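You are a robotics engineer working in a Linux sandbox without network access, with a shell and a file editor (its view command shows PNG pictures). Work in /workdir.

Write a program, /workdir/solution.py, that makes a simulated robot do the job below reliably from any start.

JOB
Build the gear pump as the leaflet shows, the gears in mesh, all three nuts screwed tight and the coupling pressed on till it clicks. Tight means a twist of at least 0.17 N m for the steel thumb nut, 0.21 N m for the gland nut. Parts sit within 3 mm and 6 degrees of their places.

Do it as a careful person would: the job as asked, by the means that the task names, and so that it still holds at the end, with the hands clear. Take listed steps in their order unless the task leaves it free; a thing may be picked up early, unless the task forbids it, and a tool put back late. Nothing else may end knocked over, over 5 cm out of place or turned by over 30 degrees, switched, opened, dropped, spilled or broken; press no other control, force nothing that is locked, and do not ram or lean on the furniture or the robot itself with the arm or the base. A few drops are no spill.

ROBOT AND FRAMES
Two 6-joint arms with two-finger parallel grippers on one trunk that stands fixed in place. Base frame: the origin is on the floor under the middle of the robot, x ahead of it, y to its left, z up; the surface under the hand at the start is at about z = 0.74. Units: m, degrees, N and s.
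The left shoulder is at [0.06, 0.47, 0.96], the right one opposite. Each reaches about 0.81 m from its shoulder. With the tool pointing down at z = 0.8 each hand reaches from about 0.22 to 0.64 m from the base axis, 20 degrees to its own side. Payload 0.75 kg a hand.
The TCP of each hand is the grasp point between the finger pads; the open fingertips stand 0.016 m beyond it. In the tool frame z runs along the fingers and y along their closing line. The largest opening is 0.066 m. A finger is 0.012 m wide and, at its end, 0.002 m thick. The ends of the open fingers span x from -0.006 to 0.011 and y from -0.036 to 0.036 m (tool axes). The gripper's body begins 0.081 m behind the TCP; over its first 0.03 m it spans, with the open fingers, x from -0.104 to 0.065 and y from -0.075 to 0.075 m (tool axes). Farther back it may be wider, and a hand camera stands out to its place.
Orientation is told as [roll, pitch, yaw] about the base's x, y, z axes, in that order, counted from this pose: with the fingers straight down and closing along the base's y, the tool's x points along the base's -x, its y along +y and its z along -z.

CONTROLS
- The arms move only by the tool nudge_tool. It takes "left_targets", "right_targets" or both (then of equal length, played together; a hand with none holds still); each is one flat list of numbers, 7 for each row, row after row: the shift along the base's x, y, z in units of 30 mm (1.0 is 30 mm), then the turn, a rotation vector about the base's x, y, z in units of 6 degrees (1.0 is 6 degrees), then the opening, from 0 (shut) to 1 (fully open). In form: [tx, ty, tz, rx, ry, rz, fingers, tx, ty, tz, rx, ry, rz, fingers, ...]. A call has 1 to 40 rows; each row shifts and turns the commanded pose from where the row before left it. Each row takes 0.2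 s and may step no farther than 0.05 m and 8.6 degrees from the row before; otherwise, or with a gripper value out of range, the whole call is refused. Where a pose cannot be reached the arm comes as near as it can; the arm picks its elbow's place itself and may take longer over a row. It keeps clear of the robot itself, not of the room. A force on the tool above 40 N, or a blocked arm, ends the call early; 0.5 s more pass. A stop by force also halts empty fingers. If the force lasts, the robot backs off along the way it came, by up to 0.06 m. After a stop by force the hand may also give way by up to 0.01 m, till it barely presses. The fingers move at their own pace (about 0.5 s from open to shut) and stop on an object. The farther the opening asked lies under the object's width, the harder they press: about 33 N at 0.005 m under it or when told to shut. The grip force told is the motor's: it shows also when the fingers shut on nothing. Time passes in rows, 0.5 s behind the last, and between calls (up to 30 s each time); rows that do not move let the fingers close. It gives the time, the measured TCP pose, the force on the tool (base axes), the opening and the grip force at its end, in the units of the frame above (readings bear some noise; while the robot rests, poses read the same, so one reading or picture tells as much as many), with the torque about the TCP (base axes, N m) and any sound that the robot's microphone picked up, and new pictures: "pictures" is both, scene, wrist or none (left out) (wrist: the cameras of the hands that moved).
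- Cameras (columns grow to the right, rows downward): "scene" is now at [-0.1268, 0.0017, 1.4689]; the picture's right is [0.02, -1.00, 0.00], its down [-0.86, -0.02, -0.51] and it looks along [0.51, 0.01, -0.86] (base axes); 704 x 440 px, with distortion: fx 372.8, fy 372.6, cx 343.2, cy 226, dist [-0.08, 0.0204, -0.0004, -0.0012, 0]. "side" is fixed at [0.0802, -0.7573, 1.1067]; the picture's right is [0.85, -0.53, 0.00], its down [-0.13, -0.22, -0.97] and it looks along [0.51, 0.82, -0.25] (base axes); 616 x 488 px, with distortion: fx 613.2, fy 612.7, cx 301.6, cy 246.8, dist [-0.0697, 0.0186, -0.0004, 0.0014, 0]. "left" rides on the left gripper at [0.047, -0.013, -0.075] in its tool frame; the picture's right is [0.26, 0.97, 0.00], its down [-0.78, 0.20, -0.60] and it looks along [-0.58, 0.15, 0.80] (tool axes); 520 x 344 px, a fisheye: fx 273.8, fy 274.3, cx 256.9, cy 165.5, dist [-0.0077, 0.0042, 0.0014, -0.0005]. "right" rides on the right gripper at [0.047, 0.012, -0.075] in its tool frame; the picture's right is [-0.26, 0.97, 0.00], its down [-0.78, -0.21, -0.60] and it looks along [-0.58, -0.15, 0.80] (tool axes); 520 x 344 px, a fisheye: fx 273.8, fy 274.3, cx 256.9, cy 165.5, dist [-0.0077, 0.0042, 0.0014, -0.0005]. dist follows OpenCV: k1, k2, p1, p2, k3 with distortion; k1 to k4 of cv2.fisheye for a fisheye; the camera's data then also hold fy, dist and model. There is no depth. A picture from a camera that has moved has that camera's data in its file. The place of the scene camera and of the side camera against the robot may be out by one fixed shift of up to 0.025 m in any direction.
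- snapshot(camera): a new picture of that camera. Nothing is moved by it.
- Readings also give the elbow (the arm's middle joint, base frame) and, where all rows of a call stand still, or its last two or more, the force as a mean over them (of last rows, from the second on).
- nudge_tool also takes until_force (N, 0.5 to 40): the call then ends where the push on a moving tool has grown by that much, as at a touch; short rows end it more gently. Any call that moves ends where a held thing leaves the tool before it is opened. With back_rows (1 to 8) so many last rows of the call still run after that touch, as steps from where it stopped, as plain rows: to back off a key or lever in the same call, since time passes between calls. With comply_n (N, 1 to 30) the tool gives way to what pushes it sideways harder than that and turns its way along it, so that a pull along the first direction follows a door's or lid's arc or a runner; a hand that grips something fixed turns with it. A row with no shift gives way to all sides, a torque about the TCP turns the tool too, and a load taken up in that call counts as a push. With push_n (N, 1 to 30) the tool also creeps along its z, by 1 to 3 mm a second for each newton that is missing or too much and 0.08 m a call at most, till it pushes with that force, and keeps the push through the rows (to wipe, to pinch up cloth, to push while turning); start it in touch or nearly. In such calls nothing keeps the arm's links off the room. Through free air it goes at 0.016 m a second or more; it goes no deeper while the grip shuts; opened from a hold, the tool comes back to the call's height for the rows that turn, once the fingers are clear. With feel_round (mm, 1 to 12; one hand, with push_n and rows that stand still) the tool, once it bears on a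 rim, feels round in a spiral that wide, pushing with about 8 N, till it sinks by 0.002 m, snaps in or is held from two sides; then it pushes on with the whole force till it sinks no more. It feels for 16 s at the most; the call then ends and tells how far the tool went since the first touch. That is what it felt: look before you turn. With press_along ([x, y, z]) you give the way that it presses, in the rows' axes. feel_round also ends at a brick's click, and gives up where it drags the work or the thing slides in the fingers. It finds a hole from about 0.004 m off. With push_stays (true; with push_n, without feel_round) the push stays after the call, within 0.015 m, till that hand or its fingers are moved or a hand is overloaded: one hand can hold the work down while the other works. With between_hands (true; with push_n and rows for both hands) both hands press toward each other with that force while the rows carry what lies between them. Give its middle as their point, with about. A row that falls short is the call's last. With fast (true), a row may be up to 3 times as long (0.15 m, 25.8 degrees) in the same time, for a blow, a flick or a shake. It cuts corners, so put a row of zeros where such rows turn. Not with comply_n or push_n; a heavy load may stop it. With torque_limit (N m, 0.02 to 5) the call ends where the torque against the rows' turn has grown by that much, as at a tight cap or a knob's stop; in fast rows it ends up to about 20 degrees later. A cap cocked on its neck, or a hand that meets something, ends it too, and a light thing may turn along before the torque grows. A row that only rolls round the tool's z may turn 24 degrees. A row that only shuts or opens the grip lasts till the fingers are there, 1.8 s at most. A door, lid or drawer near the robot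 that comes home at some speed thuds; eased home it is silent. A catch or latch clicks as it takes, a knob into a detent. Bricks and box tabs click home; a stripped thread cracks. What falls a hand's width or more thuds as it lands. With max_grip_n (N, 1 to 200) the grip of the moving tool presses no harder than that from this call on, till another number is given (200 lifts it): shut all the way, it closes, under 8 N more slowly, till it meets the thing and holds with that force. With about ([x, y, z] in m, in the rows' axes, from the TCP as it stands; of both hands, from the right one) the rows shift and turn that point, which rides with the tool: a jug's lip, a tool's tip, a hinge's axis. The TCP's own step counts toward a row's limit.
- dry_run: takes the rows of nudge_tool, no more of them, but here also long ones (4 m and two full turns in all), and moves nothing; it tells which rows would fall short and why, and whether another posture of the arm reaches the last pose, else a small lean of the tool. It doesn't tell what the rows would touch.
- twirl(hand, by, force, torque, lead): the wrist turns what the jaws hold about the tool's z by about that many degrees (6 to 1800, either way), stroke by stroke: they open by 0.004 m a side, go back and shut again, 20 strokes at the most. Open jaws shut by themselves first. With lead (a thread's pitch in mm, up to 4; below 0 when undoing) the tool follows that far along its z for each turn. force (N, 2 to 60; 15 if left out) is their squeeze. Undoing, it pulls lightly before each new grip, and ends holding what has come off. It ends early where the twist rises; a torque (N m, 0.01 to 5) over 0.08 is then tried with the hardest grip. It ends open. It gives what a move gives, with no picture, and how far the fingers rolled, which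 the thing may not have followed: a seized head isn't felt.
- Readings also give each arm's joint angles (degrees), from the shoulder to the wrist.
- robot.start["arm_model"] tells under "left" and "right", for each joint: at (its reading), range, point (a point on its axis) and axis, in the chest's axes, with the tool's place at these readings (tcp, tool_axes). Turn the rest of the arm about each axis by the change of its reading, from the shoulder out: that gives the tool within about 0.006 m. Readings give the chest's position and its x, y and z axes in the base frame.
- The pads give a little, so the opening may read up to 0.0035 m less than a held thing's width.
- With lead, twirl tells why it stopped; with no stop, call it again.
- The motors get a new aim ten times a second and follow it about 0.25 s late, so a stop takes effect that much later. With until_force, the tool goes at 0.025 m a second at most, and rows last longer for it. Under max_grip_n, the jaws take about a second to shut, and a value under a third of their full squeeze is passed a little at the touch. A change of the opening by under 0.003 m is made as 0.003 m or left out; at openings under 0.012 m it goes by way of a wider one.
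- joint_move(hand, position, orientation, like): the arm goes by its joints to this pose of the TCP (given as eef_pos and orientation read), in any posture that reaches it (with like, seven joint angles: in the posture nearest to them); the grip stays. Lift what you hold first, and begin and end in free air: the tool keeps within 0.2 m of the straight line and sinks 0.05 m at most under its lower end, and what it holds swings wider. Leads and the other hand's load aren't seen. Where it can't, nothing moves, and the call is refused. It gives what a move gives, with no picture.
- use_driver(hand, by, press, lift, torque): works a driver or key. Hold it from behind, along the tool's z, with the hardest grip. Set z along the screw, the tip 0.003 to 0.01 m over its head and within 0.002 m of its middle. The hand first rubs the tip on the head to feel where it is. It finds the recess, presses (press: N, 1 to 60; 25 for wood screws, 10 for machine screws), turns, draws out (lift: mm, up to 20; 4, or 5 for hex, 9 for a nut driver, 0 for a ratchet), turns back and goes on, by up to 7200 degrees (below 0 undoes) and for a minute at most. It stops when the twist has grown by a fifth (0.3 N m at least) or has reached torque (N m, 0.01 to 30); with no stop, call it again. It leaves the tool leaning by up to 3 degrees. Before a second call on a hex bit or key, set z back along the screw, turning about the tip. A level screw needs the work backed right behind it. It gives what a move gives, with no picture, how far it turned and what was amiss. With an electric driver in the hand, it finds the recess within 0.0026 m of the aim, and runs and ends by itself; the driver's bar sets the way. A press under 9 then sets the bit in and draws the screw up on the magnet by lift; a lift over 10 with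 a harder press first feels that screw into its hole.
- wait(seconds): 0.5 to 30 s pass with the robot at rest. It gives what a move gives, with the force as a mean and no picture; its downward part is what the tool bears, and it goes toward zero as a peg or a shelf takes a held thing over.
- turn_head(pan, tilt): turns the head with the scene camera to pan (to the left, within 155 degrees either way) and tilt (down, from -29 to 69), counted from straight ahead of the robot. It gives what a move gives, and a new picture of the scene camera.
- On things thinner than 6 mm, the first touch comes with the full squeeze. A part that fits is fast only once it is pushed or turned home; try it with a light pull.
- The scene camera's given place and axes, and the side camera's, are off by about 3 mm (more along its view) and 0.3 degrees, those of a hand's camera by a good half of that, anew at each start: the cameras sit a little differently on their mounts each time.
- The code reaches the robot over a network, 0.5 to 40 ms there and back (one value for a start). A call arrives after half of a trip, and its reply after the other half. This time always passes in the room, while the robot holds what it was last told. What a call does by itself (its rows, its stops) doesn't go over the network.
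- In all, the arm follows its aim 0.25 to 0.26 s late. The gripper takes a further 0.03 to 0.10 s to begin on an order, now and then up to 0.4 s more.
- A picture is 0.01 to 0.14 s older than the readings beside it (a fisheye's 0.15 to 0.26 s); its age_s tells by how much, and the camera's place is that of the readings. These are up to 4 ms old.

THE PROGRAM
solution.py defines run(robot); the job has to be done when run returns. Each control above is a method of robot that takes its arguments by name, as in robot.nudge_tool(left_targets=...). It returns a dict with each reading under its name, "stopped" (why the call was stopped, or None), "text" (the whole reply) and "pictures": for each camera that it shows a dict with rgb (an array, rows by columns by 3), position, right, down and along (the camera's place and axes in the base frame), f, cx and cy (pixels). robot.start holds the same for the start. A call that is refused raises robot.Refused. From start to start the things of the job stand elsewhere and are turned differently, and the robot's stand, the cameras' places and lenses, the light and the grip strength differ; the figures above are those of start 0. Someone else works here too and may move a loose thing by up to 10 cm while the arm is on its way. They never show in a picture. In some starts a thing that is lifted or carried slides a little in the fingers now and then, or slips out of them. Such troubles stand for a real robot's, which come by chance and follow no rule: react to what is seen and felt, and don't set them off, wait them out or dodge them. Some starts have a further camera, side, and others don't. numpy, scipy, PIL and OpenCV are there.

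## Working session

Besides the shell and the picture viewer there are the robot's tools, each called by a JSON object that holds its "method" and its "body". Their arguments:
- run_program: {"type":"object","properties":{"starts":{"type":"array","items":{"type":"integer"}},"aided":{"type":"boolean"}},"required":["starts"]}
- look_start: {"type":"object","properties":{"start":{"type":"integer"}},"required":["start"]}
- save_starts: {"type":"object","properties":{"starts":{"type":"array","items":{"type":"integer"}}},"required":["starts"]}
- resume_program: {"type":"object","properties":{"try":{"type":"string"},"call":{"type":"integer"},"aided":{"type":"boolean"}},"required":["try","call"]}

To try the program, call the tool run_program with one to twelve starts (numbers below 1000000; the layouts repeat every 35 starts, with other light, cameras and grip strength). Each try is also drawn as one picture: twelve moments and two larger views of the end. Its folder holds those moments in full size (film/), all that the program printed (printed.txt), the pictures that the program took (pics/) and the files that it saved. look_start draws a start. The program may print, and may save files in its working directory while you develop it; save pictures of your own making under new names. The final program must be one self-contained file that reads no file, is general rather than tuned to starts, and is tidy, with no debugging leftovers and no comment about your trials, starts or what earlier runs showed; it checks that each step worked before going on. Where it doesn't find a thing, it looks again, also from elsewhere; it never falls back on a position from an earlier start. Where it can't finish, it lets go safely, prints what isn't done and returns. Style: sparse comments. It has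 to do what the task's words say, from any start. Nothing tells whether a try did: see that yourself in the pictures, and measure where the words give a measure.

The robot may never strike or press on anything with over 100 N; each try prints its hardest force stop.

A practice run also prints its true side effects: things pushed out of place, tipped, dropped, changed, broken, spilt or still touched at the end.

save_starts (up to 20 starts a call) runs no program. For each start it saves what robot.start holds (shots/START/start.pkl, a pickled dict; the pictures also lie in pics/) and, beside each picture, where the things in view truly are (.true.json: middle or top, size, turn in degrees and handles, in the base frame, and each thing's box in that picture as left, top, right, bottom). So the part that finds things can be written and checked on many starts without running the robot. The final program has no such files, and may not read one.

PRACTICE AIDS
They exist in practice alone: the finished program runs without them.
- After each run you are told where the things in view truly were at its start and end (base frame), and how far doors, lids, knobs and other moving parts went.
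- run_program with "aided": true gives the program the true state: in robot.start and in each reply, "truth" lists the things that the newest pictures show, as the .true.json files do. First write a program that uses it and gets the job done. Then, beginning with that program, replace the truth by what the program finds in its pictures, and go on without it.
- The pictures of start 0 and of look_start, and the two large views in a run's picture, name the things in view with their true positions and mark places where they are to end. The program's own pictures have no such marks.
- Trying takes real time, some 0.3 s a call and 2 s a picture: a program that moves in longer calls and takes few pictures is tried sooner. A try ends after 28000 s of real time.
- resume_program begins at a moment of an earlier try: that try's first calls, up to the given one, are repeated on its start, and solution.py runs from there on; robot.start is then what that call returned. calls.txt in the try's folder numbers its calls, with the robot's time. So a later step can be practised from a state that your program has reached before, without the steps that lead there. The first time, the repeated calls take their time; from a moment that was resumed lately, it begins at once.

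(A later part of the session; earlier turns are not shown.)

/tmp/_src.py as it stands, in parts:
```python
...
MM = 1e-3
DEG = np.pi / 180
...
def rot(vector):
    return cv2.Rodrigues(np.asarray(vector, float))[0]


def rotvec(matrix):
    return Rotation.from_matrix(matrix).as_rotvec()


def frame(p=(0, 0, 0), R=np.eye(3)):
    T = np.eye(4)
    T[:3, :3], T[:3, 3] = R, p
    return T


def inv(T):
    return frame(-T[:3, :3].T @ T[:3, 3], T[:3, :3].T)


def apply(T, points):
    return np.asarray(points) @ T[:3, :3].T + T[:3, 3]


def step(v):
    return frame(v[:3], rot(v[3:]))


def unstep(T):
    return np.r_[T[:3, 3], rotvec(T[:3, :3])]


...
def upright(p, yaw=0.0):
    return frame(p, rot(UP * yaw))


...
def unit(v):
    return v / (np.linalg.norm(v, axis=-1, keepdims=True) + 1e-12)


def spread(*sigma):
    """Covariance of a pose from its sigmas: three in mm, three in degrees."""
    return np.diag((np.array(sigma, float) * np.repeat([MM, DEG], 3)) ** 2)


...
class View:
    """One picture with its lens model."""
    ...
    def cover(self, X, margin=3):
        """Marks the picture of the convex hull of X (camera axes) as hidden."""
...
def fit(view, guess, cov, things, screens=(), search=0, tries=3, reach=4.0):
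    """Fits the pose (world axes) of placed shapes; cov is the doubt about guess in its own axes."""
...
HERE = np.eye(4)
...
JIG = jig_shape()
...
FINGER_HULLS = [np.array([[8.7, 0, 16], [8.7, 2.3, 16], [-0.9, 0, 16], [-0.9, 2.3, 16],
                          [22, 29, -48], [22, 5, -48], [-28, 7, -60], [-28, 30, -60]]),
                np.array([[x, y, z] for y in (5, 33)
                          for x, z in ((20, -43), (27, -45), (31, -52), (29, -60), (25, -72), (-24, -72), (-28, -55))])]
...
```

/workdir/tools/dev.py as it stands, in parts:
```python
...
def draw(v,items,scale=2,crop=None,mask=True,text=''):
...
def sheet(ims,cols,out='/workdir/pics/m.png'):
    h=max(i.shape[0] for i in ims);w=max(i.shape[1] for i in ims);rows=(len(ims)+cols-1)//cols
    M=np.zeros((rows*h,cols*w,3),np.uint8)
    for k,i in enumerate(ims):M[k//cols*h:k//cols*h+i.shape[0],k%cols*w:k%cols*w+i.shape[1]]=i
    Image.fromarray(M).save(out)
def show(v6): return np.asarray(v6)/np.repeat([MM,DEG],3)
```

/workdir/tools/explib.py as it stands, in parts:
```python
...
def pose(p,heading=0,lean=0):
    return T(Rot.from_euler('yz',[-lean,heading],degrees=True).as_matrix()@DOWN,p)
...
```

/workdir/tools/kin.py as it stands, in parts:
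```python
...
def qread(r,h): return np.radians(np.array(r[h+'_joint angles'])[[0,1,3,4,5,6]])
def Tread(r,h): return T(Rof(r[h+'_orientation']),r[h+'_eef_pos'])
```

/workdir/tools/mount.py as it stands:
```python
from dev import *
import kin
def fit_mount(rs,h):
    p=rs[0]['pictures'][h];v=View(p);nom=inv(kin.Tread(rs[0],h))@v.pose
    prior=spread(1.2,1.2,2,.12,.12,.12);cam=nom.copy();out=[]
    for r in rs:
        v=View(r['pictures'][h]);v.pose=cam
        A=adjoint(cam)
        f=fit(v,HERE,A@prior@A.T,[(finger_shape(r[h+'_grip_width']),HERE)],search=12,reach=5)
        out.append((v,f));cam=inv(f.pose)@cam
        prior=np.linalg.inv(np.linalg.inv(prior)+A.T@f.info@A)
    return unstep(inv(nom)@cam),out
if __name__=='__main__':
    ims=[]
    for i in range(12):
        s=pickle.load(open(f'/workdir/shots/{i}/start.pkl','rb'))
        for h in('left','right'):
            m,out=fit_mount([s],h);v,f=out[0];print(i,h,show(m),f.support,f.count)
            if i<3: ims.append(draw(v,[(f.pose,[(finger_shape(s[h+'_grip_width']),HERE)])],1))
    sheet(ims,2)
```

View /workdir/pics/m.png

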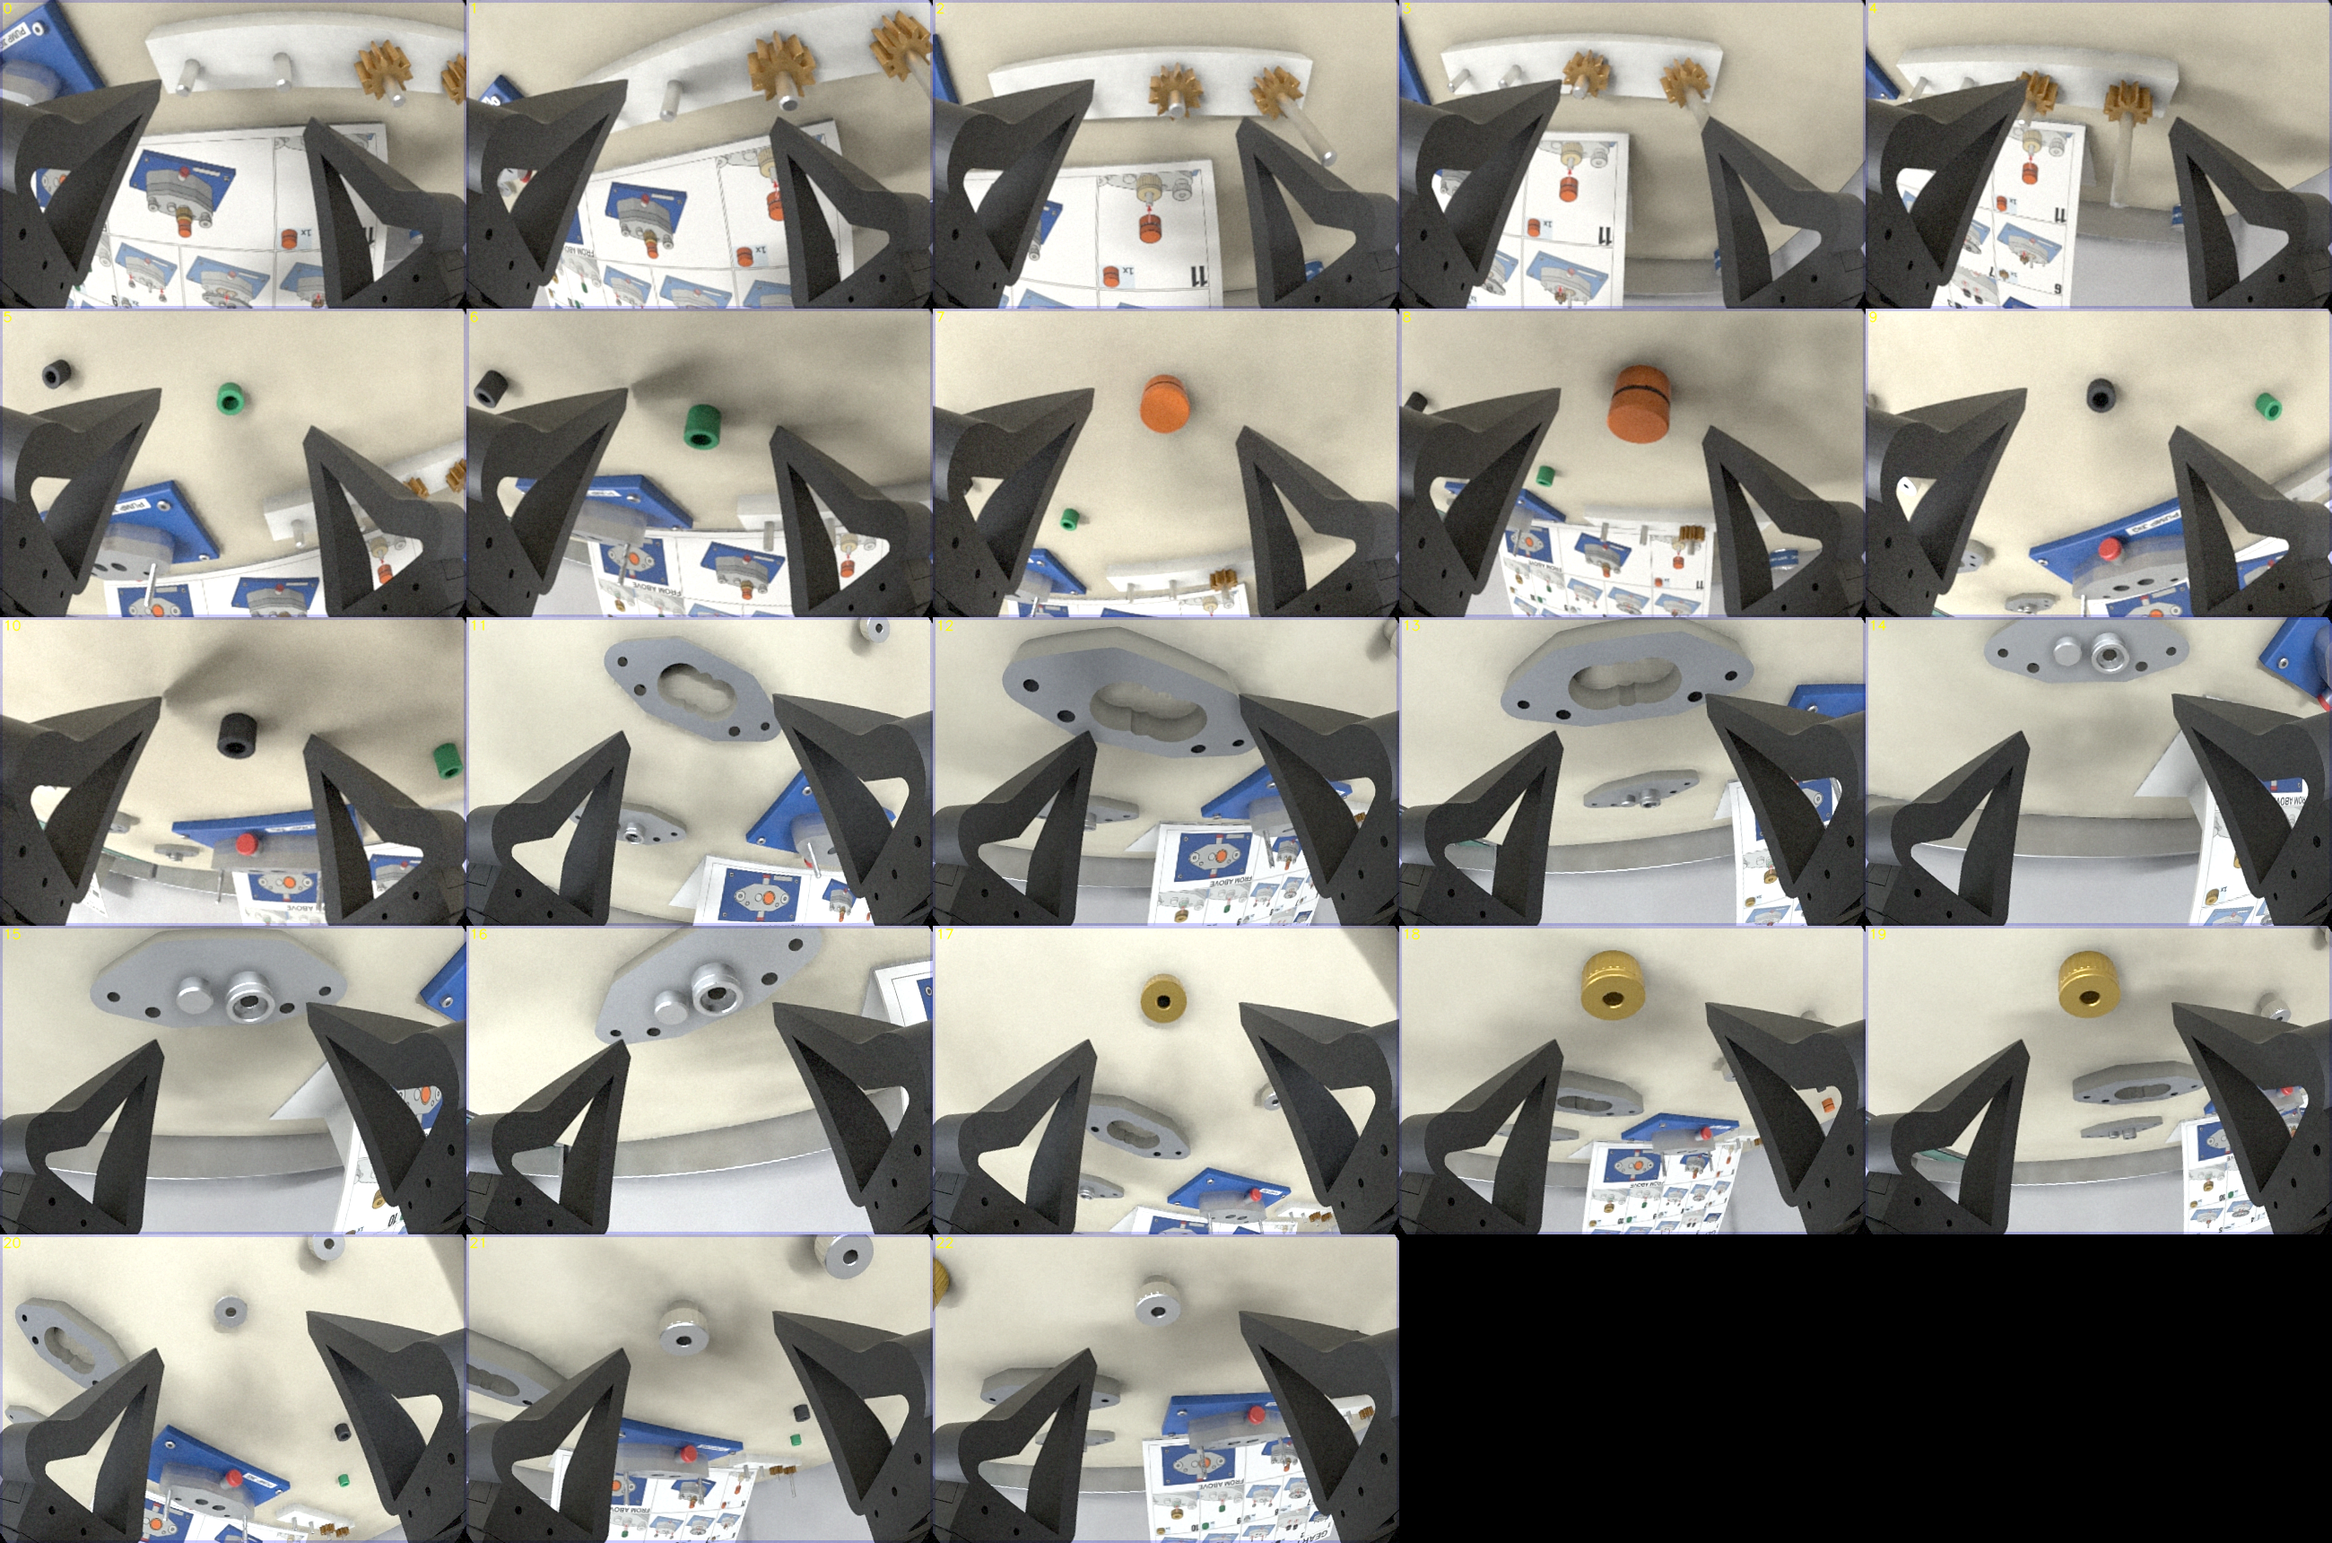

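```bash
cd /workdir && python3 - <<'E'
import pickle,json,numpy as np
s=pickle.load(open('shots/0/start.pkl','rb'))
print({k:v for k,v in s.items() if k not in('pictures','arm_model','text')})
for h in('left','right'):
    for k,v in s['arm_model'][h].items():print(h,k,v)
print({k:v for k,v in s['pictures']['left'].items() if k!='rgb'})
for t in json.load(open('shots/0/pics/000_scene.true.json'))['things']: print({k:v for k,v in t.items() if k!='box'})
E
```

```text
{'stopped': None, 'time': 0.0, 'left_eef_pos': [0.3401, 0.2944, 1.0407], 'left_orientation': [0.4, 0.7, -0.1], 'left_wrist_force': [-0.4, -0.2, -0.3], 'left_moment': [-0.01, -0.01, -0.04], 'left_grip_width': 0.0661, 'left_grasp_force': 0.0, 'left_joint angles': [32.1, -4.8, 0.0, 99.2, 0.0, 86.4, 31.9], 'left_elbow': [0.0891, 0.452, 1.2639], 'right_eef_pos': [0.3496, -0.0445, 0.9821], 'right_orientation': [-0.9, 0.6, 0.2], 'right_wrist_force': [0.3, -0.4, -1.0], 'right_moment': [0.02, 0.01, 0.02], 'right_grip_width': 0.0661, 'right_grasp_force': 0.1, 'right_joint angles': [55.8, 34.4, 0.0, 54.1, 0.0, 92.6, 55.5], 'right_elbow': [0.1829, -0.2891, 1.174], 'chest position': [-0.0, -0.0002, 0.9602], 'chest axes': [[1.0, 0.0, 0.0], [0.0, 1.0, 0.0], [0.0, 0.0, 1.0]], 'head pan, tilt': [1.2, 59.3]}
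left at [32.1, -4.75, 0.0, 99.23, 0.04, 86.41, 31.9]
left range [[-175.0, 175.0], [-104.0, 70.0], [0.0, 0.0], [2.0, 178.0], [-175.0, 175.0], [-105.0, 126.0], [-175.0, 175.0]]
left point [[0.06, 0.47, -0.048], [0.06, 0.47, 0.0], [0.06, 0.47, 0.0], [0.0892, 0.4517, 0.3039], [0.2581, 0.3457, 0.2883], [0.3426, 0.2927, 0.2805], [0.3412, 0.2935, 0.1758]]
left axis [[0.0, 0.0, -1.0], [0.5314, 0.8471, 0.0], [0.0, 0.0, 0.0], [0.5314, 0.8471, 0.0], [-0.8445, 0.5298, 0.0781], [0.5313, 0.8472, -0.0007], [0.0135, -0.0076, 0.9999]]
left slides [False, False, False, False, False, False, False]
left tcp [0.34, 0.2943, 0.0808]
left tool_axes [[-0.9999, 0.0026, 0.0127], [0.0027, 1.0, 0.0076], [-0.0127, 0.0076, -0.9999]]
right at [55.78, 34.37, 0.0, 54.15, 0.04, 92.57, 55.5]
right range [[-175.0, 175.0], [-104.0, 70.0], [0.0, 0.0], [2.0, 178.0], [-175.0, 175.0], [-105.0, 126.0], [-175.0, 175.0]]
right point [[0.06, -0.47, -0.0481], [0.06, -0.47, 0.0], [0.06, -0.47, 0.0], [0.1829, -0.2893, 0.214], [0.2953, -0.124, 0.2192], [0.3515, -0.0413, 0.2218], [0.3503, -0.0429, 0.1171]]
right axis [[0.0, 0.0, 1.0], [-0.8269, 0.5623, 0.0], [0.0, 0.0, 0.0], [-0.8269, 0.5623, 0.0], [0.5621, 0.8266, 0.0259], [-0.8269, 0.5623, 0.0007], [-0.0112, -0.0153, -0.9998]]
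right slides [False, False, False, False, False, False, False]
right tcp [0.3494, -0.0444, 0.0221]
right tool_axes [[-0.9999, -0.0042, 0.0105], [-0.0043, 0.9999, -0.0153], [-0.0104, -0.0153, -0.9998]]
{'position': array([0.2931, 0.2813, 1.1169]), 'right': array([-0.2533,  0.9673,  0.0095]), 'down': array([0.7843, 0.1996, 0.5874]), 'along': array([ 0.5663,  0.1563, -0.8093]), 'f': 273.8, 'cx': 256.9, 'cy': 165.5, 'fy': 274.3, 'dist': array([-0.0077,  0.0042,  0.0014, -0.0005]), 'model': 'fisheye', 'age_s': 0.213}
{'name': 'dowel pin', 'centre': [0.585, 0.25, 0.76], 'size': [0.008, 0.008, 0.037], 'yaw': -90.0, 'tilt': 0, 'foot_top_z': [0.742, 0.779]}
{'name': 'dowel pin', 'centre': [0.585, 0.202, 0.76], 'size': [0.008, 0.008, 0.037], 'yaw': -90.0, 'tilt': 0, 'foot_top_z': [0.742, 0.779]}
{'name': 'carbon bush', 'centre': [0.416, 0.087, 0.747], 'size': [0.016, 0.015, 0.014], 'yaw': -119.0, 'tilt': 0, 'foot_top_z': [0.74, 0.754]}
{'name': 'carbon bush', 'centre': [0.363, 0.126, 0.747], 'size': [0.016, 0.015, 0.014], 'yaw': -54.0, 'tilt': 0, 'foot_top_z': [0.74, 0.754]}
{'name': 'gear case', 'centre': [0.494, -0.177, 0.748], 'size': [0.134, 0.056, 0.016], 'yaw': -93.0, 'tilt': 0, 'foot_top_z': [0.74, 0.756]}
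{'name': 'drive gear', 'centre': [0.585, 0.364, 0.785], 'size': [0.03, 0.028, 0.082], 'yaw': -79.0, 'tilt': 0, 'foot_top_z': [0.744, 0.826]}
{'name': 'idler gear', 'centre': [0.585, 0.304, 0.766], 'size': [0.03, 0.028, 0.044], 'yaw': -79.0, 'tilt': 0, 'foot_top_z': [0.744, 0.787]}
{'name': 'pump cover', 'centre': [0.658, -0.192, 0.752], 'size': [0.134, 0.056, 0.024], 'yaw': -77.0, 'tilt': 0, 'foot_top_z': [0.74, 0.764]}
{'name': 'shaft seal', 'centre': [0.473, 0.183, 0.747], 'size': [0.015, 0.014, 0.014], 'yaw': -88.0, 'tilt': 0, 'foot_top_z': [0.74, 0.754]}
{'name': 'steel thumb nut', 'centre': [0.388, -0.088, 0.75], 'size': [0.022, 0.022, 0.02], 'yaw': -84.0, 'tilt': 0, 'foot_top_z': [0.74, 0.76]}
{'name': 'steel thumb nut', 'centre': [0.313, -0.071, 0.75], 'size': [0.022, 0.022, 0.02], 'yaw': -68.0, 'tilt': 0, 'foot_top_z': [0.74, 0.76]}
{'name': 'gland nut', 'centre': [0.362, -0.218, 0.75], 'size': [0.03, 0.03, 0.02], 'yaw': -69.0, 'tilt': 0, 'foot_top_z': [0.74, 0.76]}
{'name': 'shaft coupling', 'centre': [0.389, 0.285, 0.752], 'size': [0.025, 0.025, 0.024], 'yaw': -64.0, 'tilt': 0, 'foot_top_z': [0.74, 0.764]}
```

```bash
cd /workdir && cat > src/d_chain.py <<'E'


# ---------------------------------------------------------------- kinematics

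class Chain:
    """An arm's six joints, with the errors between its read and its true pose as a Kalman state."""

    JOINTS = [0, 1, 3, 4, 5, 6]
    ERRORS = np.r_[np.array([1.0, 1.2, 1.2, 3, 3, 3.5]) * DEG, 0.4 * DEG, 0.4 * DEG,
                   [12 * MM] * 3, 0.4 * DEG, 0.4 * DEG, 1.0 * DEG, [0.7 * MM] * 3, [0.15 * DEG] * 3]

    def __init__(self, start, side):
        model = start["arm_model"][side]
        chest = frame(start["chest position"], np.array(start["chest axes"]).T)
        self.zero = np.array(model["at"])[self.JOINTS] * DEG
        self.limits = np.array(model["range"])[self.JOINTS] * DEG
        self.points = apply(chest, np.array(model["point"])[self.JOINTS])
        self.axes = unit(np.array(model["axis"])[self.JOINTS] @ chest[:3, :3].T)
        u, _, v = np.linalg.svd(np.array(model["tool_axes"]).T)
        self.tool = chest @ frame(model["tcp"], u @ v)
        self.shoulder = self.points[1]
        self.error = np.zeros(len(self.ERRORS))
        self.cov = np.diag(self.ERRORS ** 2)

    def forward(self, q):
        """The tool's pose as the motors read it, and its Jacobian."""
        T, axes, points = np.eye(4), [], []
        for axis, point, angle in zip(self.axes, self.points, q - self.zero):
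            axes.append(T[:3, :3] @ axis)
            points.append(apply(T, point))
            R = rot(axis * angle)
            T = T @ frame(point - R @ point, R)
        T = T @ self.tool
        return T, np.vstack([np.cross(axes, T[:3, 3] - np.array(points)).T, np.transpose(axes)])

    def read(self, q):
        return self.forward(q)[0]

    def true(self, q, error=None):
        e = self.error if error is None else error
        lever = self.forward(q)[1][2, 1:3] / 0.5
        T = self.read(q + e[:6] + np.r_[0, e[6:8] * lever, 0, 0, 0])
        return frame(self.shoulder) @ step(e[8:14]) @ frame(-self.shoulder) @ T @ step(e[14:])

    def solve(self, goal, q, pose=None, damping=1e-7):
        """Joint angles near q that give the goal, or None."""
        q = np.array(q, float)
        for _ in range(40):
            T, J = self.forward(q)
            T = pose(q) if pose else T
            miss = np.r_[goal[:3, 3] - T[:3, 3], rotvec(goal[:3, :3] @ T[:3, :3].T)]
            if np.abs(miss).max() < 2e-5:
                return q
            d = np.linalg.solve(J.T @ J + damping * np.eye(6), J.T @ miss)
            q += d * min(1, 0.4 / np.abs(d).max())
        return q if np.abs(miss).max() < 1e-3 else None

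    def doubt(self, q, place):
        """How a place seen from the hand moves with each error, and its covariance."""
        back, seen = inv(place), inv(self.true(q)) @ place
        H = np.transpose([unstep(back @ self.true(q, self.error + d) @ seen) for d in np.eye(len(self.error)) * 1e-5]) / 1e-5
        return H, H @ self.cov @ H.T

    def learn(self, q, place, found):
        """Corrects the errors by a fit of something whose place is known."""
        self.cov[14:, 14:] += spread(0.1, 0.1, 0.1, 0.03, 0.03, 0.03)
        seen, before = inv(self.true(q)) @ found.pose, self.error
        for _ in range(2):
            H, cov = self.doubt(q, place)
            miss = unstep(inv(place) @ self.true(q) @ seen) - H @ (self.error - before)
            cov += spread(0.15, 0.15, 0.15, 0.1, 0.1, 0.05)
            gain = self.cov @ H.T @ np.linalg.solve(np.eye(6) + found.info @ cov, found.info)
            self.error = before - gain @ miss
        self.cov = self.cov - gain @ H @ self.cov
        self.cov = (self.cov + self.cov.T) / 2
E
cat > tools/cal.py <<'E'
from dev import *
import kin
from mount import fit_mount
JP=upright([.57,.03,.74])
class Cal:
    def __init__(s,start,h,extra=()):
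        s.h=h;s.K=Chain(start,h);m,_=fit_mount([start,*extra],h)
        s.cam=inv(kin.Tread(start,h))@View(start['pictures'][h]).pose@step(m)
    def q(s,r):
        q=kin.qread(r,s.h);q2=s.K.solve(kin.Tread(r,s.h),q,damping=1e-4)
        return q if q2 is None else q2
    def view(s,r):
        h=s.h;v=View(r['pictures'][h]);v.q=s.q(r);v.tool=s.K.true(v.q);v.pose=v.tool@s.cam;w=r[h+'_grip_width']
        for sy in(-1,1):
            for H in FINGER_HULLS: v.cover(apply(inv(s.cam),H*MM*[1,sy,1]+[0,sy*w/2,0]))
        return v
    def learn(s,r):
        v=s.view(r);H,c=s.K.doubt(v.q,JP);big=np.sqrt(np.trace(c[:3,:3]))
        f=fit(v,JP,4*c+spread(.5,.5,.5,.2,.2,.2),[(JIG,HERE)],search=55 if big>.004 else 12,tries=8,reach=6 if big>.004 else 4)
        f=fit(v,f.pose,spread(5,5,5,2,2,2),[(JIG,HERE)],reach=3)
        e=show(unstep(inv(JP)@f.pose))
        if f.support>.6:s.K.learn(v.q,JP,f)
        return e,show(np.sqrt(np.diag(c))),round(f.support,2)
if __name__=='__main__':
  for st in(1,3):
    D=pickle.load(open(f'/workdir/runs/007_start{st}/log.pkl','rb'))
    for h in('left','right'):
        E=[e['r'] for e in D['log'] if e['tag']=='jig' and e['h']==h];C=Cal(D['start'],h,E[:2])
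        for r in E:print(st,h,*C.learn(r))
E
time python3 tools/cal.py
```

```text
1 left [-2.3   0.21 -5.74  0.9   2.18 -3.31] [22.51 24.6  23.92  3.32  3.08  3.9 ] 0.94
1 left [ 0.25  0.39 -0.45  0.18  0.15  0.1 ] [3.12 3.58 3.1  0.58 0.63 0.77] 0.87
1 left [-0.06 -0.28 -0.13 -0.05  0.1  -0.16] [0.43 0.28 0.47 0.15 0.16 0.16] 0.87
1 left [ 0.92  0.54 -0.25  0.13 -0.24 -0.16] [1.03 1.05 0.71 0.17 0.29 0.17] 0.91
1 left [ 0.38  0.3   0.22  0.19 -0.06  0.23] [0.28 0.22 0.19 0.09 0.11 0.1 ] 0.87
1 left [ 0.15  0.38  0.    0.04 -0.13  0.03] [0.39 0.32 0.24 0.09 0.1  0.09] 0.96
1 left [-0.34 -0.21  0.16 -0.16 -0.   -0.23] [0.4  0.52 0.29 0.12 0.13 0.08] 0.81
1 left [-0.17 -0.07  0.07  0.06  0.02 -0.04] [0.19 0.21 0.24 0.09 0.09 0.07] 0.89
1 left [ 0.08  0.   -0.15  0.05 -0.02  0.14] [0.19 0.18 0.21 0.08 0.08 0.06] 0.96
1 left [ 0.32 -0.48 -0.56  0.08 -0.02 -0.02] [0.17 0.21 0.22 0.07 0.08 0.06] 0.92
1 left [ 0.24 -0.25 -0.1  -0.08 -0.06 -0.1 ] [0.22 0.28 0.18 0.08 0.08 0.07] 0.89
1 left [-0.23  0.06 -0.05  0.04 -0.01  0.03] [0.24 0.26 0.26 0.09 0.08 0.06] 0.96
1 left [-0.12 -0.02  0.16  0.04  0.   -0.05] [0.18 0.16 0.18 0.07 0.08 0.06] 0.95
1 right [ 4.97 -2.09 -1.11 -0.72  0.45  0.39] [23.08 26.93 24.88  3.53  2.98  3.8 ] 0.87
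1 right [-0.19 -0.09 -0.29 -0.    0.2   0.07] [1.36 1.53 1.35 0.26 0.38 0.29] 0.89
1 right [-0.29  0.42 -0.24 -0.08 -0.27 -0.19] [2.2  1.08 1.11 0.16 0.31 0.33] 0.83
1 right [ 0.3  -0.27  0.16  0.03 -0.07 -0.03] [0.34 0.22 0.25 0.12 0.14 0.12] 0.81
1 right [-0.92 -0.15 -0.02  0.04  0.14  0.07] [0.31 0.25 0.25 0.1  0.13 0.11] 0.86
1 right [ 0.19  0.38 -0.08 -0.16  0.05  0.02] [0.38 0.34 0.33 0.12 0.13 0.11] 0.83
1 right [-0.31 -0.04 -0.08 -0.1  -0.26  0.03] [0.36 0.31 0.29 0.1  0.11 0.1 ] 0.9
1 right [ 0.19  0.08  0.19 -0.02 -0.2   0.08] [0.34 0.24 0.32 0.09 0.1  0.09] 0.88
1 right [ 0.12 -0.07  0.01  0.06  0.08  0.08] [0.25 0.18 0.23 0.08 0.09 0.08] 0.85
1 right [-0.18 -0.12  0.18  0.03 -0.   -0.04] [0.33 0.29 0.27 0.09 0.1  0.09] 0.9
1 right [ 0.23  0.12  0.24 -0.02  0.06 -0.1 ] [0.28 0.22 0.22 0.09 0.09 0.07] 0.85
1 right [-0.26 -0.1  -0.29 -0.06  0.13  0.11] [0.26 0.2  0.24 0.08 0.09 0.08] 0.81
1 right [ 0.08  0.01 -0.01 -0.03 -0.12  0.04] [0.23 0.2  0.17 0.08 0.09 0.07] 0.84
3 left [ 3.47  3.2  -1.3  -1.69  0.85  3.22] [22.03 26.41 23.3   3.7   2.86  3.73] 0.92
3 left [ 0.03 -0.23 -0.04 -0.02  0.13 -0.07] [0.94 0.54 1.19 0.18 0.24 0.16] 0.92
3 left [-0.26  0.96 -0.79  0.32  0.2   0.04] [1.81 2.87 2.74 0.48 0.58 0.5 ] 0.85
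3 left [ 0.48  0.05 -0.24  0.09  0.    0.08] [0.21 0.39 0.29 0.14 0.15 0.11] 0.9
3 left [-0.74 -0.03  0.33 -0.01 -0.05 -0.06] [0.4  0.27 0.29 0.11 0.12 0.08] 0.93
3 left [-0.2  -0.08  0.09 -0.07  0.02  0.02] [0.21 0.19 0.21 0.1  0.1  0.07] 0.93
3 left [-1.    0.33  0.1  -0.01  0.07  0.21] [0.44 0.42 0.42 0.1  0.1  0.08] 0.81
3 left [-0.34  0.07  0.32 -0.09 -0.12 -0.13] [0.32 0.25 0.23 0.1  0.11 0.1 ] 0.77
3 left [-0.37  0.16 -0.15  0.03  0.17  0.06] [0.22 0.17 0.15 0.07 0.08 0.08] 0.8
3 left [ 0.61 -1.16 -0.53 -0.22 -0.06 -0.19] [0.27 0.25 0.27 0.08 0.09 0.07] 0.88
3 left [ 0.8  -0.67 -0.88 -0.24 -0.2  -0.06] [0.21 0.21 0.19 0.08 0.08 0.07] 0.87
3 left [ 0.4   0.14 -0.28  0.   -0.12 -0.02] [0.21 0.28 0.19 0.09 0.09 0.08] 0.86
3 left [ 0.07  0.19  0.66  0.01 -0.1  -0.08] [0.25 0.28 0.26 0.08 0.08 0.07] 0.93
3 right [-3.91 26.42 16.11  1.75 -3.01  3.36] [20.69 25.88 24.52  3.74  2.74  3.79] 0.9
3 right [ 0.79 -0.88 -0.26 -0.08 -0.07 -0.15] [1.13 0.78 0.69 0.2  0.22 0.22] 0.93
3 right [ 1.82 -1.67 -0.36 -0.11 -0.21 -0.22] [1.86 1.12 0.85 0.25 0.3  0.31] 0.88
3 right [ 0.14 -0.01  0.74 -0.02  0.06  0.03] [0.4  0.31 0.36 0.15 0.16 0.11] 0.84
3 right [ 0.49 -0.46 -0.17 -0.08  0.05 -0.17] [0.3  0.36 0.29 0.1  0.12 0.08] 0.85
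3 right [-0.23  0.55 -0.02 -0.05 -0.1  -0.08] [0.31 0.31 0.32 0.11 0.12 0.08] 0.93
3 right [-0.64 -0.09  0.67 -0.05 -0.06 -0.09] [0.34 0.2  0.24 0.11 0.11 0.11] 0.85
3 right [ 0.45 -0.11 -0.4  -0.07 -0.08 -0.09] [0.33 0.35 0.32 0.09 0.1  0.08] 0.81
3 right [-0.47  1.4   0.72  0.21  0.    0.14] [0.37 0.64 0.33 0.14 0.14 0.12] 0.8
3 right [ 0.02  0.23 -0.05 -0.02 -0.05 -0.05] [0.26 0.24 0.26 0.08 0.08 0.07] 0.88
3 right [ 0.15  0.77 -0.18  0.    0.01  0.02] [0.22 0.24 0.22 0.09 0.09 0.06] 0.82
3 right [-0.15 -0.29 -0.45  0.01  0.04 -0.07] [0.26 0.27 0.23 0.09 0.1  0.06] 0.92
3 right [-0.09  0.01 -0.35 -0.01  0.03 -0.06] [0.19 0.19 0.17 0.08 0.08 0.06] 0.82
real	0m14.584s
user	0m15.085s
sys	0m0.870s
```

```bash
cd /workdir && cat > tools/parts0.py <<'E'
from cal import *
D=pickle.load(open('/workdir/runs/005_start0/log.pkl','rb'));D7=pickle.load(open('/workdir/runs/007_start0/log.pkl','rb'))
CAL={}
for h in('left','right'):
    C=CAL[h]=Cal(D['start'],h,[e['r'] for e in D['log'] if e['tag']=='fing' and e['h']==h and e['g']>.15])
    for e in D7['log']+D['log']:
        if e['tag']=='jig' and e['h']==h: print(h,*C.learn(e['r'])) if e in [] else C.learn(e['r'])
E=[e for e in D['log'] if e['tag'] in('part','rack')]
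V=[CAL[e['h']].view(e['r']) for e in E]
pickle.dump([(e['r']['pictures'][e['h']],v.pose,v.free) for e,v in zip(E,V)],open('/workdir/tools/partviews.pkl','wb'))
ims=[]
for i,c in((1,(130,10,450,170)),(2,(170,40,490,200)),(4,(130,40,450,240)),(12,(30,0,400,170)),(13,(90,0,430,140)),(15,(80,0,420,140)),(16,(110,0,430,150)),(18,(180,10,300,120)),(21,(190,80,300,170)),(8,(210,50,330,170))):
    s=3 if c[2]-c[0]>200 else 4
    ims.append(draw(V[i],[],s,crop=c,text=str(i),mask=False))
sheet(ims[:7]+[np.hstack([np.pad(a,((0,480-a.shape[0]),(0,0),(0,0)))[:,40:-40] for a in ims[7:]])],2)
E
sed -i 's/print(h,\*C.learn(e\[.r.\])) if e in \[\] else //' tools/parts0.py; time python3 tools/parts0.py
```

```text
real	0m15.749s
user	0m16.111s
sys	0m0.699s
```

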